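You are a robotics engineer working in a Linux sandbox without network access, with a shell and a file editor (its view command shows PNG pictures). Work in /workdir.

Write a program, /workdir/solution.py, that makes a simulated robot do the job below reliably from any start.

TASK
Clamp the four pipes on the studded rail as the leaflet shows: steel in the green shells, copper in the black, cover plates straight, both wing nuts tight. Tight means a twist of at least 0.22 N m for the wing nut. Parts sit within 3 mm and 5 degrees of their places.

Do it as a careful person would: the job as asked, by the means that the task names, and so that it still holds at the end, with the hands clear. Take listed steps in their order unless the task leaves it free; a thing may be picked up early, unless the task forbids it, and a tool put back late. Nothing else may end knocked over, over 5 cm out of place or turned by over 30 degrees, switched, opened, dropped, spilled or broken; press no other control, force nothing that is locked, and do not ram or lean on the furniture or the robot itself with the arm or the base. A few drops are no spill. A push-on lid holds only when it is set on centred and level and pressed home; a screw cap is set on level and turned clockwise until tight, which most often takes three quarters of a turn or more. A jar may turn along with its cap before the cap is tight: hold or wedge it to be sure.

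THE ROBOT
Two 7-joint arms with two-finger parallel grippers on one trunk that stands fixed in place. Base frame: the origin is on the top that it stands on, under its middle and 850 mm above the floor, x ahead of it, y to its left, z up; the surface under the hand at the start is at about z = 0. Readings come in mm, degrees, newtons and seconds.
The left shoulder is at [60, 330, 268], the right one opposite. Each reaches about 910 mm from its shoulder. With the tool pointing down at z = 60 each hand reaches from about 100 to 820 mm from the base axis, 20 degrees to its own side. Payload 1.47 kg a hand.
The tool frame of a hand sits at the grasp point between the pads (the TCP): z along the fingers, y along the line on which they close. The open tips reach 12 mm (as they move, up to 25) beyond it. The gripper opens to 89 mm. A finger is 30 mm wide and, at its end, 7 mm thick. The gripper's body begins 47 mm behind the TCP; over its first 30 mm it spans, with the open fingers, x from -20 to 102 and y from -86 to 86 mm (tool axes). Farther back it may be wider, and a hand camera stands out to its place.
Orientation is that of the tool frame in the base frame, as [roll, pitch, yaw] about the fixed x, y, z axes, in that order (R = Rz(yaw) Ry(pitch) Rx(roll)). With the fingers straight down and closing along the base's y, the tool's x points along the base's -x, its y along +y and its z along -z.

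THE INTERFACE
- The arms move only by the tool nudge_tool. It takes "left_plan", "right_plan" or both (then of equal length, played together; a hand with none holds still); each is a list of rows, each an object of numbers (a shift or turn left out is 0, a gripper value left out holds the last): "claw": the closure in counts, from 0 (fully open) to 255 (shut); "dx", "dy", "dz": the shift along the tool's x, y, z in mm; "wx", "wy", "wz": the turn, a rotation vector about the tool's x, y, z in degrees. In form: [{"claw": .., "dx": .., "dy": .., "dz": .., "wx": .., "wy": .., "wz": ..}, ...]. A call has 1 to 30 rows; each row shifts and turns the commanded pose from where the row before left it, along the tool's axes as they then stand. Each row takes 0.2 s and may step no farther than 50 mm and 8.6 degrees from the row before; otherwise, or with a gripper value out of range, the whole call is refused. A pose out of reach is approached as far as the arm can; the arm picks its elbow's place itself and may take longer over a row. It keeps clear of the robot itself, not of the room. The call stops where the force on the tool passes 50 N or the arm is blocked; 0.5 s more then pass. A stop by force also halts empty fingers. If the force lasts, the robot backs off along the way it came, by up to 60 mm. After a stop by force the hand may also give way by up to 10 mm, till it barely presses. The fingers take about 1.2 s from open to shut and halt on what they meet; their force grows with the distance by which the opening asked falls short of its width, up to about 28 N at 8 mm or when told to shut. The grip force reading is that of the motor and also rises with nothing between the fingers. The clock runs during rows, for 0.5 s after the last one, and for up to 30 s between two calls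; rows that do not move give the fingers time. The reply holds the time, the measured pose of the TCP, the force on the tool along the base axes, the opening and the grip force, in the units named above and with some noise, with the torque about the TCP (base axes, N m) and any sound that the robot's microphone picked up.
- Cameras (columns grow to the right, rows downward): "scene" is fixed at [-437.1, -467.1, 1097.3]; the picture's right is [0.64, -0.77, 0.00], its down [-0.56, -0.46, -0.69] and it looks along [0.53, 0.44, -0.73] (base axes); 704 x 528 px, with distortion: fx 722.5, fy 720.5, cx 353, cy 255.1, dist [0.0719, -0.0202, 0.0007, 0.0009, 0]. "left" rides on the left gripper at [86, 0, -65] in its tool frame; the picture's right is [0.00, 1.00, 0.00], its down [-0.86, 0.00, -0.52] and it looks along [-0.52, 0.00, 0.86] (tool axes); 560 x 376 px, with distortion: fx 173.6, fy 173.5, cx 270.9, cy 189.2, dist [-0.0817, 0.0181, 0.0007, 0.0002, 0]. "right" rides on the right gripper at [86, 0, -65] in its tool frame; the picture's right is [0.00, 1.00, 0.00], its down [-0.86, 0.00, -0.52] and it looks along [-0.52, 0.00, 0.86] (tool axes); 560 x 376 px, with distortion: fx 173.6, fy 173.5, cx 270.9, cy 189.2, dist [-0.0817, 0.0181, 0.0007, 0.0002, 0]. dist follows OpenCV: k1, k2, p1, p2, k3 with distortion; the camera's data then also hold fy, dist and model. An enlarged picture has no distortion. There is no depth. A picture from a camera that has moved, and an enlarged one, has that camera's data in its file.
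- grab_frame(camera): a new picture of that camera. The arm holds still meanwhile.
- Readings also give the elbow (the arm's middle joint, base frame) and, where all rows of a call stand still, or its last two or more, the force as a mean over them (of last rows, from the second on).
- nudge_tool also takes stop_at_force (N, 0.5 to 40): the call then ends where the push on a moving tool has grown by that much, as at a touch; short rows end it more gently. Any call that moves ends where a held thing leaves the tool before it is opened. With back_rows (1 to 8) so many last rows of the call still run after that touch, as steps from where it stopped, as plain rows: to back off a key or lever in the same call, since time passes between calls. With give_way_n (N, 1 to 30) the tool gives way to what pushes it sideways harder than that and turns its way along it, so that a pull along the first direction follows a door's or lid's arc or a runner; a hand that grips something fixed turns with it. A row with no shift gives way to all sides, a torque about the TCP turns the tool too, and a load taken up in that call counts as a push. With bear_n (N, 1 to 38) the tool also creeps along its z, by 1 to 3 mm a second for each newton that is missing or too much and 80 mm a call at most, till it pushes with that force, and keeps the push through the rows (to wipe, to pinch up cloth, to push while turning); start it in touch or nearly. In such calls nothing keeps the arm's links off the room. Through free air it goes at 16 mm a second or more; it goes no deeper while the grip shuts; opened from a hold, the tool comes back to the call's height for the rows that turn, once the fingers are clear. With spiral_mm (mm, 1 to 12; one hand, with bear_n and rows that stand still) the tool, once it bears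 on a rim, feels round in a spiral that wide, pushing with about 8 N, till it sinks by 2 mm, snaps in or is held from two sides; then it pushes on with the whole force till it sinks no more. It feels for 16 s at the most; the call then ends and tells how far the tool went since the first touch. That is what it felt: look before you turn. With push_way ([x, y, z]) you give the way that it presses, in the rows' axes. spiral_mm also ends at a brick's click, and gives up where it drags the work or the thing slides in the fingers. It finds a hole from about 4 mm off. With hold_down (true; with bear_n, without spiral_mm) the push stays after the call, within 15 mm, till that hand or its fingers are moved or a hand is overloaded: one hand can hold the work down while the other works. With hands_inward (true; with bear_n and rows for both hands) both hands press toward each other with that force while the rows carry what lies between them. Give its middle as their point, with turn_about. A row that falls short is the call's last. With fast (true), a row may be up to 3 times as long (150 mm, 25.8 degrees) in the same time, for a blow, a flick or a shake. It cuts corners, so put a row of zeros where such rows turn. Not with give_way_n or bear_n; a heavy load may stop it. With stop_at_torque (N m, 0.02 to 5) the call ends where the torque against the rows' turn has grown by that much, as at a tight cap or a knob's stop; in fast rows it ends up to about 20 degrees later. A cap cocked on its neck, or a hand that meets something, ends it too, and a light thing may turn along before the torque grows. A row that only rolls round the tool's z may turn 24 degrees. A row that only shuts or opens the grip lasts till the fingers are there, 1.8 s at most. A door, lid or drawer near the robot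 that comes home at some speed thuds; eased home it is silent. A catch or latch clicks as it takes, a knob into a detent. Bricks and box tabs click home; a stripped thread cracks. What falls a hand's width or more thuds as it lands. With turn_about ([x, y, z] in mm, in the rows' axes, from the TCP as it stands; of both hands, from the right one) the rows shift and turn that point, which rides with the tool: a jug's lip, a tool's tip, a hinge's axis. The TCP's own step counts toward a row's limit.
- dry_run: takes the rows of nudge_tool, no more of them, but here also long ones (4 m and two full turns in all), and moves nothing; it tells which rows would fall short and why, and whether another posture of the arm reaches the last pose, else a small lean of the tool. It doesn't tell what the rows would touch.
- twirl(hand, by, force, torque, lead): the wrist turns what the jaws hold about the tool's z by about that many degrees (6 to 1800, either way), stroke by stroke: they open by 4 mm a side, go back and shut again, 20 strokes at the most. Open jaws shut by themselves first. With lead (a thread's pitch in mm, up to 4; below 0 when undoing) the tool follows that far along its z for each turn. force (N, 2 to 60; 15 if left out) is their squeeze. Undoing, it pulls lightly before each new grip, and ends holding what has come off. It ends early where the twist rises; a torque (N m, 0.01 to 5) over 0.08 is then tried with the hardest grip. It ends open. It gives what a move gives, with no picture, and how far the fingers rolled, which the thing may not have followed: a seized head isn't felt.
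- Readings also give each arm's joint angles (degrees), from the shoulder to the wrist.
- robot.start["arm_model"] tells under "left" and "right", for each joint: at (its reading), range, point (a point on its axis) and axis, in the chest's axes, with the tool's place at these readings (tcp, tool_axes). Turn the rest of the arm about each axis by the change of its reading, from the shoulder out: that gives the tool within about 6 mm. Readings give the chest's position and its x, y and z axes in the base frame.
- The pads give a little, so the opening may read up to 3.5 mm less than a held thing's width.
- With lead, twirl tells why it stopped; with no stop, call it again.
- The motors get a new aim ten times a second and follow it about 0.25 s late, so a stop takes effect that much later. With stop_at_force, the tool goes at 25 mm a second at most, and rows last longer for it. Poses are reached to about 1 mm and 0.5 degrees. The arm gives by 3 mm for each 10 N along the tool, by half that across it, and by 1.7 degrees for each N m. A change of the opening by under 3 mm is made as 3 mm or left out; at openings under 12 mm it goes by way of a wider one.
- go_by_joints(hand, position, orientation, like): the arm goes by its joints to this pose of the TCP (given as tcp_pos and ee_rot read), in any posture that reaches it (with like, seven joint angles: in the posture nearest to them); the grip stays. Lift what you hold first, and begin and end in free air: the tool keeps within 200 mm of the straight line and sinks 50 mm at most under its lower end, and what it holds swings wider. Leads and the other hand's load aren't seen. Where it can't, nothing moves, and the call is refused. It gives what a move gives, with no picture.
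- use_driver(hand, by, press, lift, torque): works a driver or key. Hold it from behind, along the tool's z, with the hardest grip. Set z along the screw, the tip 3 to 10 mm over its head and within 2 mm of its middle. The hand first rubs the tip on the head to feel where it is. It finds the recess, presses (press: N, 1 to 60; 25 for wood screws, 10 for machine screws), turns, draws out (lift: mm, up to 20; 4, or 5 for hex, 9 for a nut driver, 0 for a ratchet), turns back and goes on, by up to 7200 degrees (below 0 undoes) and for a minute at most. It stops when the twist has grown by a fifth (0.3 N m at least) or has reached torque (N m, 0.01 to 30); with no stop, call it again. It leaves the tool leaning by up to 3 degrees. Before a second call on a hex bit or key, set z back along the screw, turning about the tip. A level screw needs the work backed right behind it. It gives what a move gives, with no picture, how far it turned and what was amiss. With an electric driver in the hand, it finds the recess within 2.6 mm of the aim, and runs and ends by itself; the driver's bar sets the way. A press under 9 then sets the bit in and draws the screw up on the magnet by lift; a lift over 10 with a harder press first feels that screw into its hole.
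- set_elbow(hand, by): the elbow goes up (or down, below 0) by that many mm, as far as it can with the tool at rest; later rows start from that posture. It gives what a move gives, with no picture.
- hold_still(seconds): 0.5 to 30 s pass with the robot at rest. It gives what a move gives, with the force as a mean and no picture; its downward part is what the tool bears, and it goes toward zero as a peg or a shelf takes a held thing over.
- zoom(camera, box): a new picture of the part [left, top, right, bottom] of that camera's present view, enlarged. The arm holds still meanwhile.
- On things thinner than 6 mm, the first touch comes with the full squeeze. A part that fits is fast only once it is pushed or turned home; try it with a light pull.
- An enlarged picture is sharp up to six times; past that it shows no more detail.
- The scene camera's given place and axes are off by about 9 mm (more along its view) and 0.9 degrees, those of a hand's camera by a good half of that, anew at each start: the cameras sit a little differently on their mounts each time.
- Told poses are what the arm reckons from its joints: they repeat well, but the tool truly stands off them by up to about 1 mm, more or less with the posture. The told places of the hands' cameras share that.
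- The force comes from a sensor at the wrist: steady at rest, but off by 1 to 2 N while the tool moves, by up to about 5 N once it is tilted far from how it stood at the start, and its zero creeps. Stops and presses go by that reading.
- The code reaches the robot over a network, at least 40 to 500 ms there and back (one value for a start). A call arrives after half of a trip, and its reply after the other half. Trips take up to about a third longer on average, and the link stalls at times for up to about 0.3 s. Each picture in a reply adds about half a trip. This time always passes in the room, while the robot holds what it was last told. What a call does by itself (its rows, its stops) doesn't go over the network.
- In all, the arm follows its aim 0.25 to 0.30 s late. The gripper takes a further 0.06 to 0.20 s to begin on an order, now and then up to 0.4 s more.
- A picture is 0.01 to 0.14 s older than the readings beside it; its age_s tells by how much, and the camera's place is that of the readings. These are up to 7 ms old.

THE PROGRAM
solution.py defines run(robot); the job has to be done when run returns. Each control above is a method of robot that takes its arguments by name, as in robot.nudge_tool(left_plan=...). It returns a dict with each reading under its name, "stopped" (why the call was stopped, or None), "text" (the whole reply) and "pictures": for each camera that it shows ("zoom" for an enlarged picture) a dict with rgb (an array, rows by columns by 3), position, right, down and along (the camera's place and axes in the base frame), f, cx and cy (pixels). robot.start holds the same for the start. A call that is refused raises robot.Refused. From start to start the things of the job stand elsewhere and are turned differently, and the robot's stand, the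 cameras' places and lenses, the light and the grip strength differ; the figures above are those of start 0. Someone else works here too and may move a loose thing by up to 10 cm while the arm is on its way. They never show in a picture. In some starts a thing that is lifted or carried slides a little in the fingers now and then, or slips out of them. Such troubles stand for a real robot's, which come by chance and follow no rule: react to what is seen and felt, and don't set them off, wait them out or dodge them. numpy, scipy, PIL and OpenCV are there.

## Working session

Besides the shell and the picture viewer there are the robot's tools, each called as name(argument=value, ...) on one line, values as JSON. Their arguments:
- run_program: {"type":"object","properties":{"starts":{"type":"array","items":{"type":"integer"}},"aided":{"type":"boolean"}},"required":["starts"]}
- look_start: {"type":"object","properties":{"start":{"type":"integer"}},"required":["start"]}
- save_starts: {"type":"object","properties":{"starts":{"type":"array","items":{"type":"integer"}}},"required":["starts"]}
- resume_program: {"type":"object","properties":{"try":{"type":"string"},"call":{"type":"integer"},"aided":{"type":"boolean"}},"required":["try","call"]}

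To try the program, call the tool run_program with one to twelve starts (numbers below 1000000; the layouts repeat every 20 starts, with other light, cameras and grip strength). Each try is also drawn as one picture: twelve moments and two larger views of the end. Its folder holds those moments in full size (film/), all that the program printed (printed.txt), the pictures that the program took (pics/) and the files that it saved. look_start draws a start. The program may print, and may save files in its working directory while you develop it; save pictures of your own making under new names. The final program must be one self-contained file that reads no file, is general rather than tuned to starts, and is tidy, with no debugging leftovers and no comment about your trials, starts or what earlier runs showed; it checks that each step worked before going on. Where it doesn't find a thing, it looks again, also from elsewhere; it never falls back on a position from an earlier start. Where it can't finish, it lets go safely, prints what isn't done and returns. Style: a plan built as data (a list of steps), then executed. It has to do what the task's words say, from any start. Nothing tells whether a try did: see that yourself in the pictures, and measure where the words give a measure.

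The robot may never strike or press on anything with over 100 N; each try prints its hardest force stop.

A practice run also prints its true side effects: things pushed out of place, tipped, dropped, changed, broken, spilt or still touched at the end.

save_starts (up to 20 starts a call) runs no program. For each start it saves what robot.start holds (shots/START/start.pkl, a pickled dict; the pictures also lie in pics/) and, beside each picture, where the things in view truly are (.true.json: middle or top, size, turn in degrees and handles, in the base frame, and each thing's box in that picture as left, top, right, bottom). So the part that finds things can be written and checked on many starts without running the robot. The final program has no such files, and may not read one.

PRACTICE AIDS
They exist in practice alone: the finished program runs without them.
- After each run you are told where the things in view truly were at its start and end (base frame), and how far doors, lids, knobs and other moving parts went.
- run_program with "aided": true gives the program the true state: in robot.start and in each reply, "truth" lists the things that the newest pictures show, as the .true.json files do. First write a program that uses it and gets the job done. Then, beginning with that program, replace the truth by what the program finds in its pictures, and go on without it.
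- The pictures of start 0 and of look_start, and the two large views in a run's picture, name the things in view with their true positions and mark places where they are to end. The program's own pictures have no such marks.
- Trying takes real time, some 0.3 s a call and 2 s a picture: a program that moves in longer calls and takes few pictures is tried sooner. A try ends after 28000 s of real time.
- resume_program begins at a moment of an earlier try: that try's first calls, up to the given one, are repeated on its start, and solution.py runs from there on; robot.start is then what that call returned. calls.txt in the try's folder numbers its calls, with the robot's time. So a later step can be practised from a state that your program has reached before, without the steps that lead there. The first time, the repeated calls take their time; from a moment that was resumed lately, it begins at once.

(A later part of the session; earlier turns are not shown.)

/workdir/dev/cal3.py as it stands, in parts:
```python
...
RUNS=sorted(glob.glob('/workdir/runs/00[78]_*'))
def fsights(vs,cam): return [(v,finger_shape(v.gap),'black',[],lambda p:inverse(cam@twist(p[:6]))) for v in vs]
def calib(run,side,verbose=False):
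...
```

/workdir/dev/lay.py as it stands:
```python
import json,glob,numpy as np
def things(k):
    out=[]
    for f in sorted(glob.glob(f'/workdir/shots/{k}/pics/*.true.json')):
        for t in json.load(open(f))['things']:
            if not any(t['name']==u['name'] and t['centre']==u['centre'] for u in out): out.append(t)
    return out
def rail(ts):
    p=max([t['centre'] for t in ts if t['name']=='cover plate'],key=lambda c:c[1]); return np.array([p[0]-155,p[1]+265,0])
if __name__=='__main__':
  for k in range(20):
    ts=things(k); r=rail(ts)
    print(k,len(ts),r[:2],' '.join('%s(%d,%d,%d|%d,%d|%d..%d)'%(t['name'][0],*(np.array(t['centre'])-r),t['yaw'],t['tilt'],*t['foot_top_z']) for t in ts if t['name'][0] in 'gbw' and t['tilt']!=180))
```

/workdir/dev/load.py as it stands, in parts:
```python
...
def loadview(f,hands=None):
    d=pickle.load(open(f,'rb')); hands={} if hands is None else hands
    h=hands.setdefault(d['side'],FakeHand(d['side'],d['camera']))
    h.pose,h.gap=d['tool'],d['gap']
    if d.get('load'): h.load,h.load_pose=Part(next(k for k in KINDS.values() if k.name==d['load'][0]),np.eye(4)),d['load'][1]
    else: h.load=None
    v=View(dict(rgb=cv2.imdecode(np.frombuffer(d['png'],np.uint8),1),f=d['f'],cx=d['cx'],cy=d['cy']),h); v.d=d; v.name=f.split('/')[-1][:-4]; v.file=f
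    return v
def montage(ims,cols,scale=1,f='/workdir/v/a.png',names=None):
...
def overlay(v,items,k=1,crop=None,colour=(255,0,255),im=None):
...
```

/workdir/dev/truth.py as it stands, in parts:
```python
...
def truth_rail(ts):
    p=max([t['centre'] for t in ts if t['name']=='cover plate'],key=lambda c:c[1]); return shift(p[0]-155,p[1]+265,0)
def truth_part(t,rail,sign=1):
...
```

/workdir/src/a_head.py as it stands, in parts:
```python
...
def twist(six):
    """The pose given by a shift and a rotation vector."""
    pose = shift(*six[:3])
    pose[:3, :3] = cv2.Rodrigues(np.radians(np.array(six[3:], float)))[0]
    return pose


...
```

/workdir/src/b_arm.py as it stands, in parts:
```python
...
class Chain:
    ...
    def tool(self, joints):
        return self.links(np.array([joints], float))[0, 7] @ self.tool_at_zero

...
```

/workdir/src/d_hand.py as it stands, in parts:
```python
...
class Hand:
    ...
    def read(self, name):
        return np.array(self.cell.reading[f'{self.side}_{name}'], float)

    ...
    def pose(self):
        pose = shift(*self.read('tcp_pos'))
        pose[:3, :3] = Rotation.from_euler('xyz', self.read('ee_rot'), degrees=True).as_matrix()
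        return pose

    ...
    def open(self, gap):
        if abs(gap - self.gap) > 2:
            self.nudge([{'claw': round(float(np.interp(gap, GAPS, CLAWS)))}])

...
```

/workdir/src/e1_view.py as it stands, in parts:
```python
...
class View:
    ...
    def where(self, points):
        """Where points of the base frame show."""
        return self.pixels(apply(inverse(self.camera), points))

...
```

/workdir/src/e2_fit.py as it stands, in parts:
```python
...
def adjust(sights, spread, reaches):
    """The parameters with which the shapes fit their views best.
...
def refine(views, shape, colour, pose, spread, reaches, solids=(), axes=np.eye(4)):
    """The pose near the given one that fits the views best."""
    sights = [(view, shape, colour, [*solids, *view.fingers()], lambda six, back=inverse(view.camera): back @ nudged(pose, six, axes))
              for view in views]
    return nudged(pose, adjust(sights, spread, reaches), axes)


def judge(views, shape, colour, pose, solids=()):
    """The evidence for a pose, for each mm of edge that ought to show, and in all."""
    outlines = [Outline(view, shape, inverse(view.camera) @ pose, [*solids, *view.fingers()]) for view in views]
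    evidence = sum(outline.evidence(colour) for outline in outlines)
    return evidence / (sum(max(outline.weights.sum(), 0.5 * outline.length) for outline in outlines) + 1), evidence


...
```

View /workdir/v/a.png

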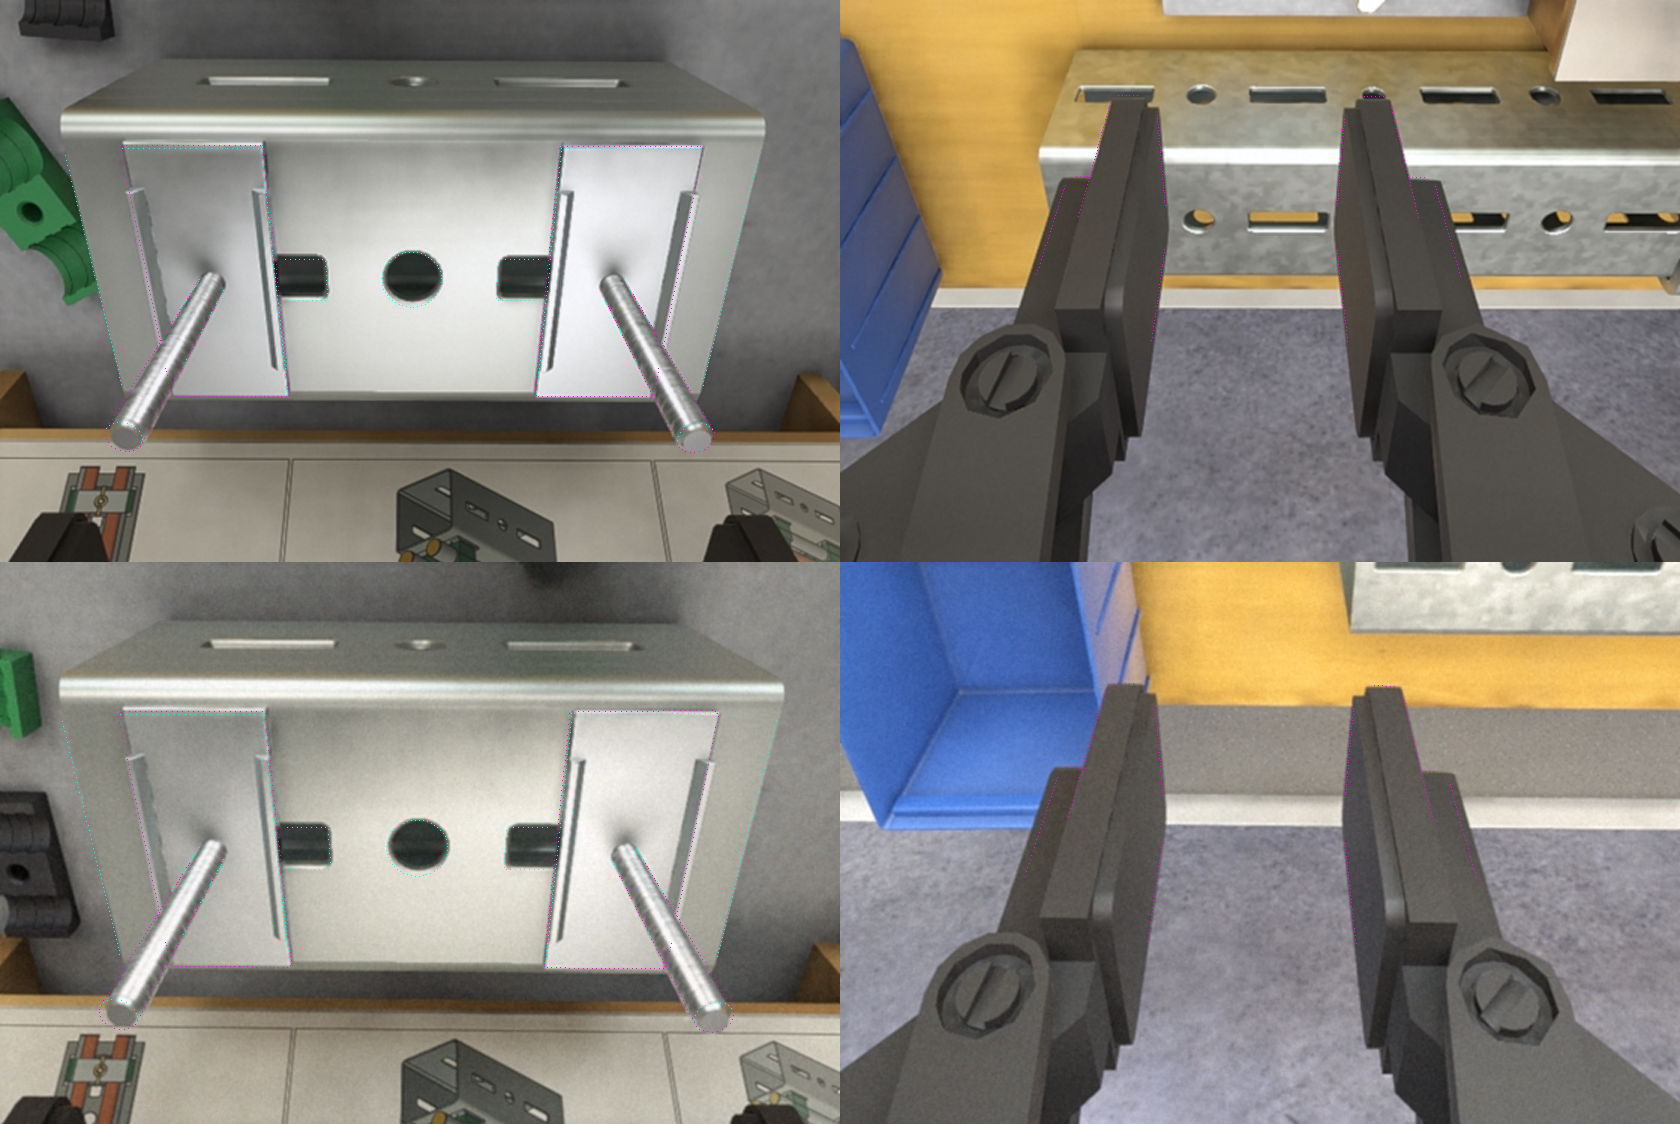

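```bash
cd /workdir; cat > dev/cal4.py <<'E'
exec(open('/workdir/dev/cal3.py').read().split("if __name__")[0])
import lay
def truths(run):
    k=int(run.split('start')[-1])%20; ts=lay.things(k); rail=truth_rail(ts); return rail,[truth_part(t,rail) for t in ts]
def centre_part(v,parts):
    return min([p for p in parts if p.kind.name.startswith(v.name.split('_')[1])],key=lambda p:np.linalg.norm(v.where(p.pose[:3,3])-v.size/2))
if __name__=='__main__':
  E={}; ims=[]
  for run in RUNS[1:]:
    h,F,V,rail=calib(run,'right'); rail0,parts=truths(run); cam3=h.camera
    p=adjust(fsights(F,cam3),[3,3,3,.6,.6,.6],[1.5,1,.7,.7,.7]); cam2=cam3@twist(p)
    for f in sorted(glob.glob(run+'/v*.pkl')):
        if f.split('_')[-1][:-4] not in('green','black','cover'): continue
        v=loadview(f,{'right':h}); part=centre_part(v,parts)
        if abs(part.pose[2,2])<.9999: continue
        for name,cam in(('fing',cam2),('rail',cam3)):
            h.camera=cam
            for mode,sp in(('flat',[3,3,.01,.01,.01,3]),('free',[3,3,3,5,5,3])):
                P=refine([v],part.kind.shape,part.kind.colour,part.pose,sp,[3,2,1.2,.8,.6])
                d=P[:3,3]-part.pose[:3,3]; w=Rotation.from_matrix(P[:3,:3]@part.pose[:3,:3].T).as_rotvec(degrees=True)
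                E.setdefault((name,mode,part.kind.name),[]).append(np.r_[d@v.tool[:3,:3],w@v.tool[:3,:3],judge([v],part.kind.shape,part.kind.colour,P)[0]])
        if run[-2:]=='26' and len(ims)<6: ims.append(overlay(v,[(part.kind.shape,P)],1))
  for k in sorted(E): e=np.array(E[k]); print(k,len(e),np.median(e,0),e.std(0),e[:,6].min().round(2))
  montage(ims,3)
E
time python3 dev/cal4.py
```

```text
('fing', 'flat', 'black shell') 50 [ 0.03 -0.1   0.   -0.    0.   -0.03  0.64] [0.44 0.39 0.   0.   0.   0.26 0.08] 0.44
('fing', 'flat', 'cover plate') 12 [-0.16 -0.2   0.   -0.    0.   -0.04  0.59] [0.3  0.41 0.   0.   0.   0.16 0.01] 0.57
('fing', 'flat', 'green shell') 44 [ 0.16 -0.27  0.    0.    0.   -0.01  0.75] [0.48 0.42 0.   0.   0.   0.23 0.04] 0.7
('fing', 'free', 'black shell') 50 [-0.09 -0.14  0.46  0.01  0.47 -0.01  0.64] [0.51 0.42 0.57 0.36 0.47 0.25 0.08] 0.44
('fing', 'free', 'cover plate') 12 [-0.18 -0.26  0.75 -0.05  0.52  0.01  0.6 ] [0.44 0.49 0.26 0.48 0.58 0.11 0.01] 0.58
('fing', 'free', 'green shell') 44 [ 0.07 -0.28  0.36  0.07  0.5   0.06  0.74] [0.49 0.43 0.55 0.32 0.34 0.18 0.04] 0.7
('rail', 'flat', 'black shell') 50 [-0.27 -0.07  0.    0.    0.    0.    0.64] [0.4  0.34 0.   0.   0.   0.24 0.08] 0.44
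('rail', 'flat', 'cover plate') 12 [-0.48 -0.18  0.    0.    0.   -0.    0.59] [0.35 0.4  0.   0.   0.   0.15 0.01] 0.57
('rail', 'flat', 'green shell') 44 [-0.19 -0.31  0.    0.    0.    0.    0.75] [0.38 0.42 0.   0.   0.   0.21 0.04] 0.69
('rail', 'free', 'black shell') 50 [-0.44 -0.06  0.8  -0.01  0.34  0.04  0.64] [0.44 0.39 0.54 0.33 0.44 0.24 0.08] 0.44
('rail', 'free', 'cover plate') 12 [-0.58 -0.28  1.    0.04  0.41  0.    0.6 ] [0.44 0.47 0.26 0.49 0.55 0.13 0.01] 0.58
('rail', 'free', 'green shell') 44 [-0.33 -0.25  0.46  0.09  0.38  0.08  0.74] [0.41 0.44 0.47 0.33 0.34 0.18 0.04] 0.7
real	0m16.520s
user	0m16.579s
sys	0m0.116s
```

View /workdir/v/a.png

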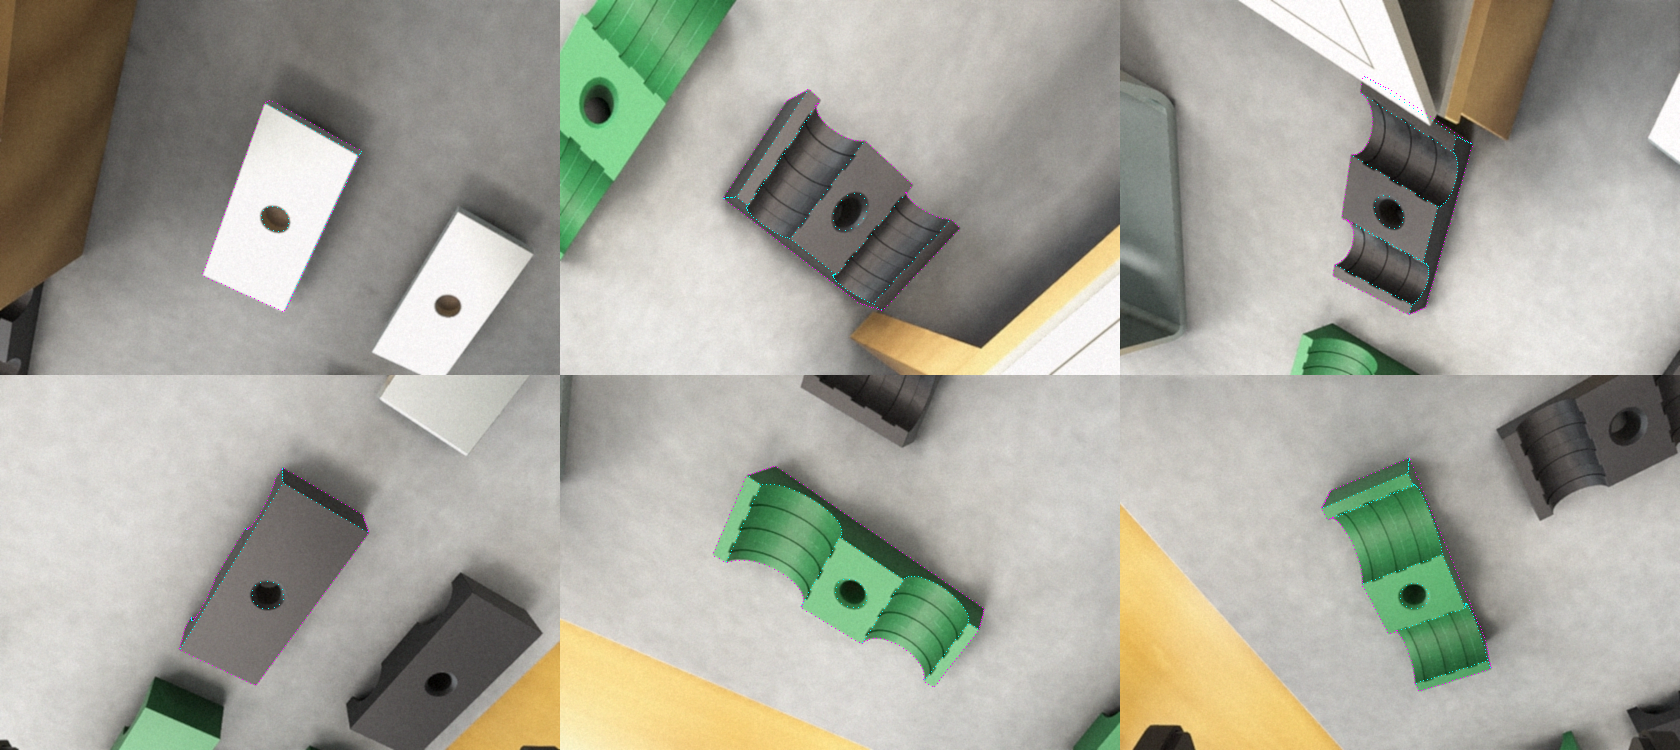

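```bash
cd /workdir && ls -la . src dev && cat src/a_head.py src/b_arm.py
```

```text
.:
total 80
drwxr-xr-x  9 agent agent  4096 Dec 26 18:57 .
drwxr-xr-x 22 root  root   4096 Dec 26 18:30 ..
drwxr-xr-x  2 agent agent  4096 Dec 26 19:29 dev
drwxr-xr-x  2 agent agent  4096 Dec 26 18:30 pics
drwxr-xr-x 20 agent agent  4096 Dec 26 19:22 runs
drwxr-xr-x 22 agent agent  4096 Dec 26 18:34 shots
-rw-r--r--  1 agent agent 43635 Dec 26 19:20 solution.py
drwxr-xr-x  2 agent agent  4096 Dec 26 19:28 src
drwxr-xr-x  3 agent agent  4096 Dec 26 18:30 start0
drwxr-xr-x  2 agent agent  4096 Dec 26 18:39 v

dev:
total 108
drwxr-xr-x 2 agent agent 4096 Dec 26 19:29 .
drwxr-xr-x 9 agent agent 4096 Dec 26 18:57 ..
-rw-r--r-- 1 agent agent 1397 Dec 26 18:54 arm1.py
-rw-r--r-- 1 agent agent 1504 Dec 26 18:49 cal1.py
-rw-r--r-- 1 agent agent 1453 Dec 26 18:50 cal2.py
-rw-r--r-- 1 agent agent 1811 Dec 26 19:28 cal3.py
-rw-r--r-- 1 agent agent 1571 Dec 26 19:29 cal4.py
-rw-r--r-- 1 agent agent 1445 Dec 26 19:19 fake.py
-rw-r--r-- 1 agent agent 2144 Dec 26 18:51 geo1.py
-rw-r--r-- 1 agent agent 1444 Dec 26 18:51 geo2.py
-rw-r--r-- 1 agent agent 1047 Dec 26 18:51 geo3.py
-rw-r--r-- 1 agent agent 1192 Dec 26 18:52 geo4.py
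-rw-r--r-- 1 agent agent  948 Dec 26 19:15 hook.py
-rw-r--r-- 1 agent agent  827 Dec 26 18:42 kin.py
-rw-r--r-- 1 agent agent  703 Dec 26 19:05 lay.py
-rw-r--r-- 1 agent agent 1983 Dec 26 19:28 load.py
-rwxr-xr-x 1 agent agent   57 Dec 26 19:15 mk.sh
-rw-r--r-- 1 agent agent  426 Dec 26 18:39 mont.py
-rw-r--r-- 1 agent agent 1220 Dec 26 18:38 p1.py
-rw-r--r-- 1 agent agent 3079 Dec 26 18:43 p2.py
-rw-r--r-- 1 agent agent 3001 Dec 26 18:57 p3.py
-rw-r--r-- 1 agent agent 1930 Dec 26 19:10 plan1.py
-rw-r--r-- 1 agent agent 2507 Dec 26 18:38 plib.py
-rw-r--r-- 1 agent agent 2289 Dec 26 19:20 r1.py
-rw-r--r-- 1 agent agent  203 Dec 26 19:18 show.py
-rw-r--r-- 1 agent agent  961 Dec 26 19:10 truth.py
-rw-r--r-- 1 agent agent 4082 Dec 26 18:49 vis.py

src:
total 72
drwxr-xr-x 2 agent agent  4096 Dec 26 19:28 .
drwxr-xr-x 9 agent agent  4096 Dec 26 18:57 ..
-rw-r--r-- 1 agent agent  2210 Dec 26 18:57 a_head.py
-rw-r--r-- 1 agent agent  6432 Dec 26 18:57 b_arm.py
-rw-r--r-- 1 agent agent 11658 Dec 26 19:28 c_shapes.py
-rw-r--r-- 1 agent agent 11087 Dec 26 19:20 d_hand.py
-rw-r--r-- 1 agent agent  7438 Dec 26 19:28 e1_view.py
-rw-r--r-- 1 agent agent  9549 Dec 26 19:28 e2_fit.py
-rw-r--r-- 1 agent agent  6279 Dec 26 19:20 f_choose.py
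"""Clamps four pipes on the studded rail, in the order of the leaflet.

The hand cameras find every part by fitting its shape to the picture. Each grip and
each path is checked against a model of the bench before the arm moves, and each
placed part is measured before the next one is fetched. The job itself is PLAN, at
the end of the file. Lengths are in mm, angles in degrees, poses 4 x 4 matrices.
"""
import heapq
import itertools
from dataclasses import dataclass, field

import cv2
import numpy as np
from scipy.spatial.transform import Rotation


class Trouble(Exception):
    """A step did not go as it should."""


# ---------------------------------------------------------------- poses

def shift(x=0.0, y=0.0, z=0.0):
    pose = np.eye(4)
    pose[:3, 3] = x, y, z
    return pose


def twist(six):
    """The pose given by a shift and a rotation vector."""
    pose = shift(*six[:3])
    pose[:3, :3] = cv2.Rodrigues(np.radians(np.array(six[3:], float)))[0]
    return pose


def turn(x=0.0, y=0.0, z=0.0):
    return twist([0, 0, 0, x, y, z])


def untwist(pose):
    return np.r_[pose[:3, 3], Rotation.from_matrix(pose[:3, :3]).as_rotvec(degrees=True)]


def inverse(pose):
    back = np.eye(4)
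    back[:3, :3] = pose[:3, :3].T
    back[:3, 3] = -pose[:3, 3] @ pose[:3, :3]
    return back


def apply(pose, points):
    """Points carried by a pose, or by each of a stack of poses."""
    moved = np.asarray(points, float) @ np.swapaxes(pose[..., :3, :3], -1, -2)
    return moved + (pose[..., None, :3, 3] if pose.ndim > 2 else pose[:3, 3])


def apart(a, b):
    """The distance and the angle between two poses."""
    six = untwist(inverse(a) @ b)
    return np.linalg.norm(six[:3]), np.linalg.norm(six[3:])


def angle(a, b):
    return np.degrees(np.arccos(np.clip(np.dot(unit(a), unit(b)), -1, 1)))


def unit(vectors):
    vectors = np.asarray(vectors, float)
    return vectors / (np.linalg.norm(vectors, axis=-1, keepdims=True) + 1e-12)


def aligning(a, b):
    """The smallest turn that takes direction a to direction b."""
    return turn(*unit(np.cross(a, b)) * angle(a, b))


UP = np.array([0.0, 0.0, 1.0])
DOWN = turn(y=180)      # the tool pointing down, its camera toward -x


# ---------------------------------------------------------------- room and robot as solids

def box(low, high, frame=np.eye(4)):
    """A solid as its middle's pose and its half sizes."""
    low, high = np.array(low, float), np.array(high, float)
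    return frame @ shift(*(low + high) / 2), np.abs(high - low) / 2


def distance_to_boxes(points, boxes):
    """Each point's distance from the nearest box, below 0 inside one."""
    flat = points.reshape(-1, 3).astype(np.float32)
    nearest = np.full(len(flat), 1e3, np.float32)
    for pose, half in boxes:
        back = inverse(pose).astype(np.float32)
        over = np.abs(back[:3, :3] @ flat.T + back[:3, 3:]) - half.astype(np.float32)[:, None]
        outside = np.sqrt((np.maximum(over, 0) ** 2).sum(0))
        nearest = np.minimum(nearest, outside + np.minimum(over.max(0), 0))
    return nearest.reshape(points.shape[:-1])


def distance_between_balls(a, a_radius, b, b_radius):
    """The least gap between two sets of balls, for each of a stack of postures."""
    square = (a ** 2).sum(-1)[..., :, None] + (b ** 2).sum(-1)[..., None, :] - 2 * a @ np.swapaxes(b, -1, -2)
    return (np.sqrt(np.maximum(square, 0)) - a_radius[:, None] - b_radius).min((-1, -2))


def finger_reach(gap):
    """How far the finger tips stand beyond the tool point at this opening."""
    return np.sqrt(55.0 ** 2 - (gap / 2 - 9) ** 2) - 30.0


def gripper_balls(gap):
    """The gripper as balls (x, y, z, radius) in the tool frame; all but the fingers have a margin."""
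    y, z = gap / 2, finger_reach(gap)
    side = [(x, y + 3.3, z - back, 3.4) for x in np.linspace(-12.6, 12.6, 5) for back in (3.4, 10, 18, 27, 36)]
    side += [(x, y + out, z, 0) for x in (-15.5, 15.5) for out in (0, 6.6)]
    side += [(0, y + 7.5, z - 14, 6.5), (0, y + 9, z - 25, 7), (0, y + 12, z - 35, 9),
             (9, y + 11, z - 46, 12), (-9, y + 11, z - 46, 12), (0, y + 19, z - 52, 13),
             (0, y + 26, z - 63, 18), (0, y / 2 + 37, z / 2 - 77, 19),
             (0, 14, -69, 23), (0, 30, -69, 23), (0, 22, -92, 32), (0, 12, -118, 40)]
    side += [(x, 6, back, 12) for x in (78, 94) for back in (-62, -78)]
    middle = [(0, 0, -69, 23), (0, 0, -150, 45), (70, 0, -95, 12), (55, 0, -110, 12), (40, 0, -125, 12)]
    return np.array(side + [(x, -y, z, r) for x, y, z, r in side] + middle)


# The right arm, stretched upward, as (link, x, y, z, radius) from its shoulder; the left is its mirror image.
ARM_BALLS = np.array([
    (0, 0, 0, -262, 62), (0, 0, 0, -200, 48), (0, 0, 0, -160, 48), (0, 0, 0, -120, 48), (1, 0, 0, -70, 50),
    (1, 0, 0, 0, 54), (1, 0, 40, 0, 50), (2, 0, 90, 0, 50), (2, 0, 95, 60, 48), (2, 0, 55, 120, 48),
    (2, 0, 0, 170, 48), (3, 0, 0, 240, 50), (3, 52, -20, 293, 50), (4, 52, -85, 293, 46), (4, 15, -85, 340, 44),
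    (4, -25, -20, 385, 48), (4, -25, 0, 440, 44), (5, -25, 0, 490, 42), (5, -25, -35, 550, 42),
    (5, -25, -72, 600, 40), (5, -25, -72, 635, 40), (6, -25, -10, 635, 42), (6, -101, 0, 605, 42),
    (6, -101, 0, 650, 42), (6, -101, 0, 700, 42)], float)
MAST_BALLS = np.array([(-10 - 0.33 * h, 0, 120 + h, 32 + 0.02 * h) for h in range(0, 560, 35)]
                      + [(-140, y, 790, 90) for y in (-50, 50)] + [(0, 0, 35, 58)], float)
MAST_FOOT = box((-110, -32, 92), (75, 32, 120))


class Chain:
    """An arm's kinematics, for many postures at once."""

    def __init__(self, model, chest, mirrored):
        self.limits = np.array(model['range'])
        self.points, self.axes = apply(chest, model['point']), unit(model['axis']) @ chest[:3, :3].T
        tool = shift(*model['tcp'])
        tool[:3, :3] = Rotation.from_matrix(np.transpose(model['tool_axes'])).as_matrix()
        upright = self.links(-np.array([model['at']]))[0]
        self.points = np.array([apply(link, point) for link, point in zip(upright, self.points)])
        self.axes = np.array([link[:3, :3] @ axis for link, axis in zip(upright, self.axes)])
        self.tool_at_zero = upright[7] @ chest @ tool
        self.ball_link, self.ball_radius = ARM_BALLS[:, 0].astype(int), ARM_BALLS[:, 4]
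        self.ball_centre = self.points[0] + ARM_BALLS[:, 1:4] * (1, -1 if mirrored else 1, 1)

    def links(self, joints):
        poses = np.tile(np.eye(4), (len(joints), 8, 1, 1))
        for i, (axis, point) in enumerate(zip(self.axes, self.points)):
            cross, angles = np.cross(np.eye(3), axis), np.radians(joints[:, i])[:, None, None]
            step = poses[:, i + 1]
            step[:, :3, :3] += np.sin(angles) * cross + (1 - np.cos(angles)) * (cross @ cross)
            step[:, :3, 3] = point - step[:, :3, :3] @ point
            poses[:, i + 1] = poses[:, i] @ step
        return poses

    def tool(self, joints):
        return self.links(np.array([joints], float))[0, 7] @ self.tool_at_zero

    def balls(self, joints):
        """The arm's ball centres and the tool's poses."""
        links = self.links(joints)
        own = links[:, self.ball_link]
        return (own[..., :3, :3] @ self.ball_centre[..., None])[..., 0] + own[..., :3, 3], links[:, 7] @ self.tool_at_zero

    def solve(self, goal, seeds, rounds=30):
        """From each seed, the nearby posture that puts the tool at the goal, and whether there is one."""
        joints = np.array(seeds, float)
        for _ in range(rounds):
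            links = self.links(joints)
            tool = links[:, 7] @ self.tool_at_zero
            spin = Rotation.from_matrix(goal[:3, :3] @ np.swapaxes(tool[:, :3, :3], 1, 2)).as_rotvec()
            error = np.c_[(goal[:3, 3] - tool[:, :3, 3]) / 300, spin]
            size = np.linalg.norm(error, axis=1)
            if size.max() < 1e-4:
                break
            axes = (links[:, :7, :3, :3] @ self.axes[..., None])[..., 0]
            points = (links[:, :7, :3, :3] @ self.points[..., None])[..., 0] + links[:, :7, :3, 3]
            slopes = np.concatenate([np.cross(axes, tool[:, None, :3, 3] - points) / 300, axes], 2)
            damped = np.swapaxes(slopes, 1, 2) @ slopes + (1e-5 + 0.05 * size ** 2)[:, None, None] * np.eye(6)
            joints += np.degrees(slopes @ np.linalg.solve(damped, error[..., None]))[..., 0]
        middle = self.limits.mean(1)
        return (joints - middle + 180) % 360 - 180 + middle, size < 1e-3

    def slack(self, joints):
        """How far the joint nearest to its end is from it."""
        return np.minimum(joints - self.limits[:, 0], self.limits[:, 1] - joints).min(-1)
```

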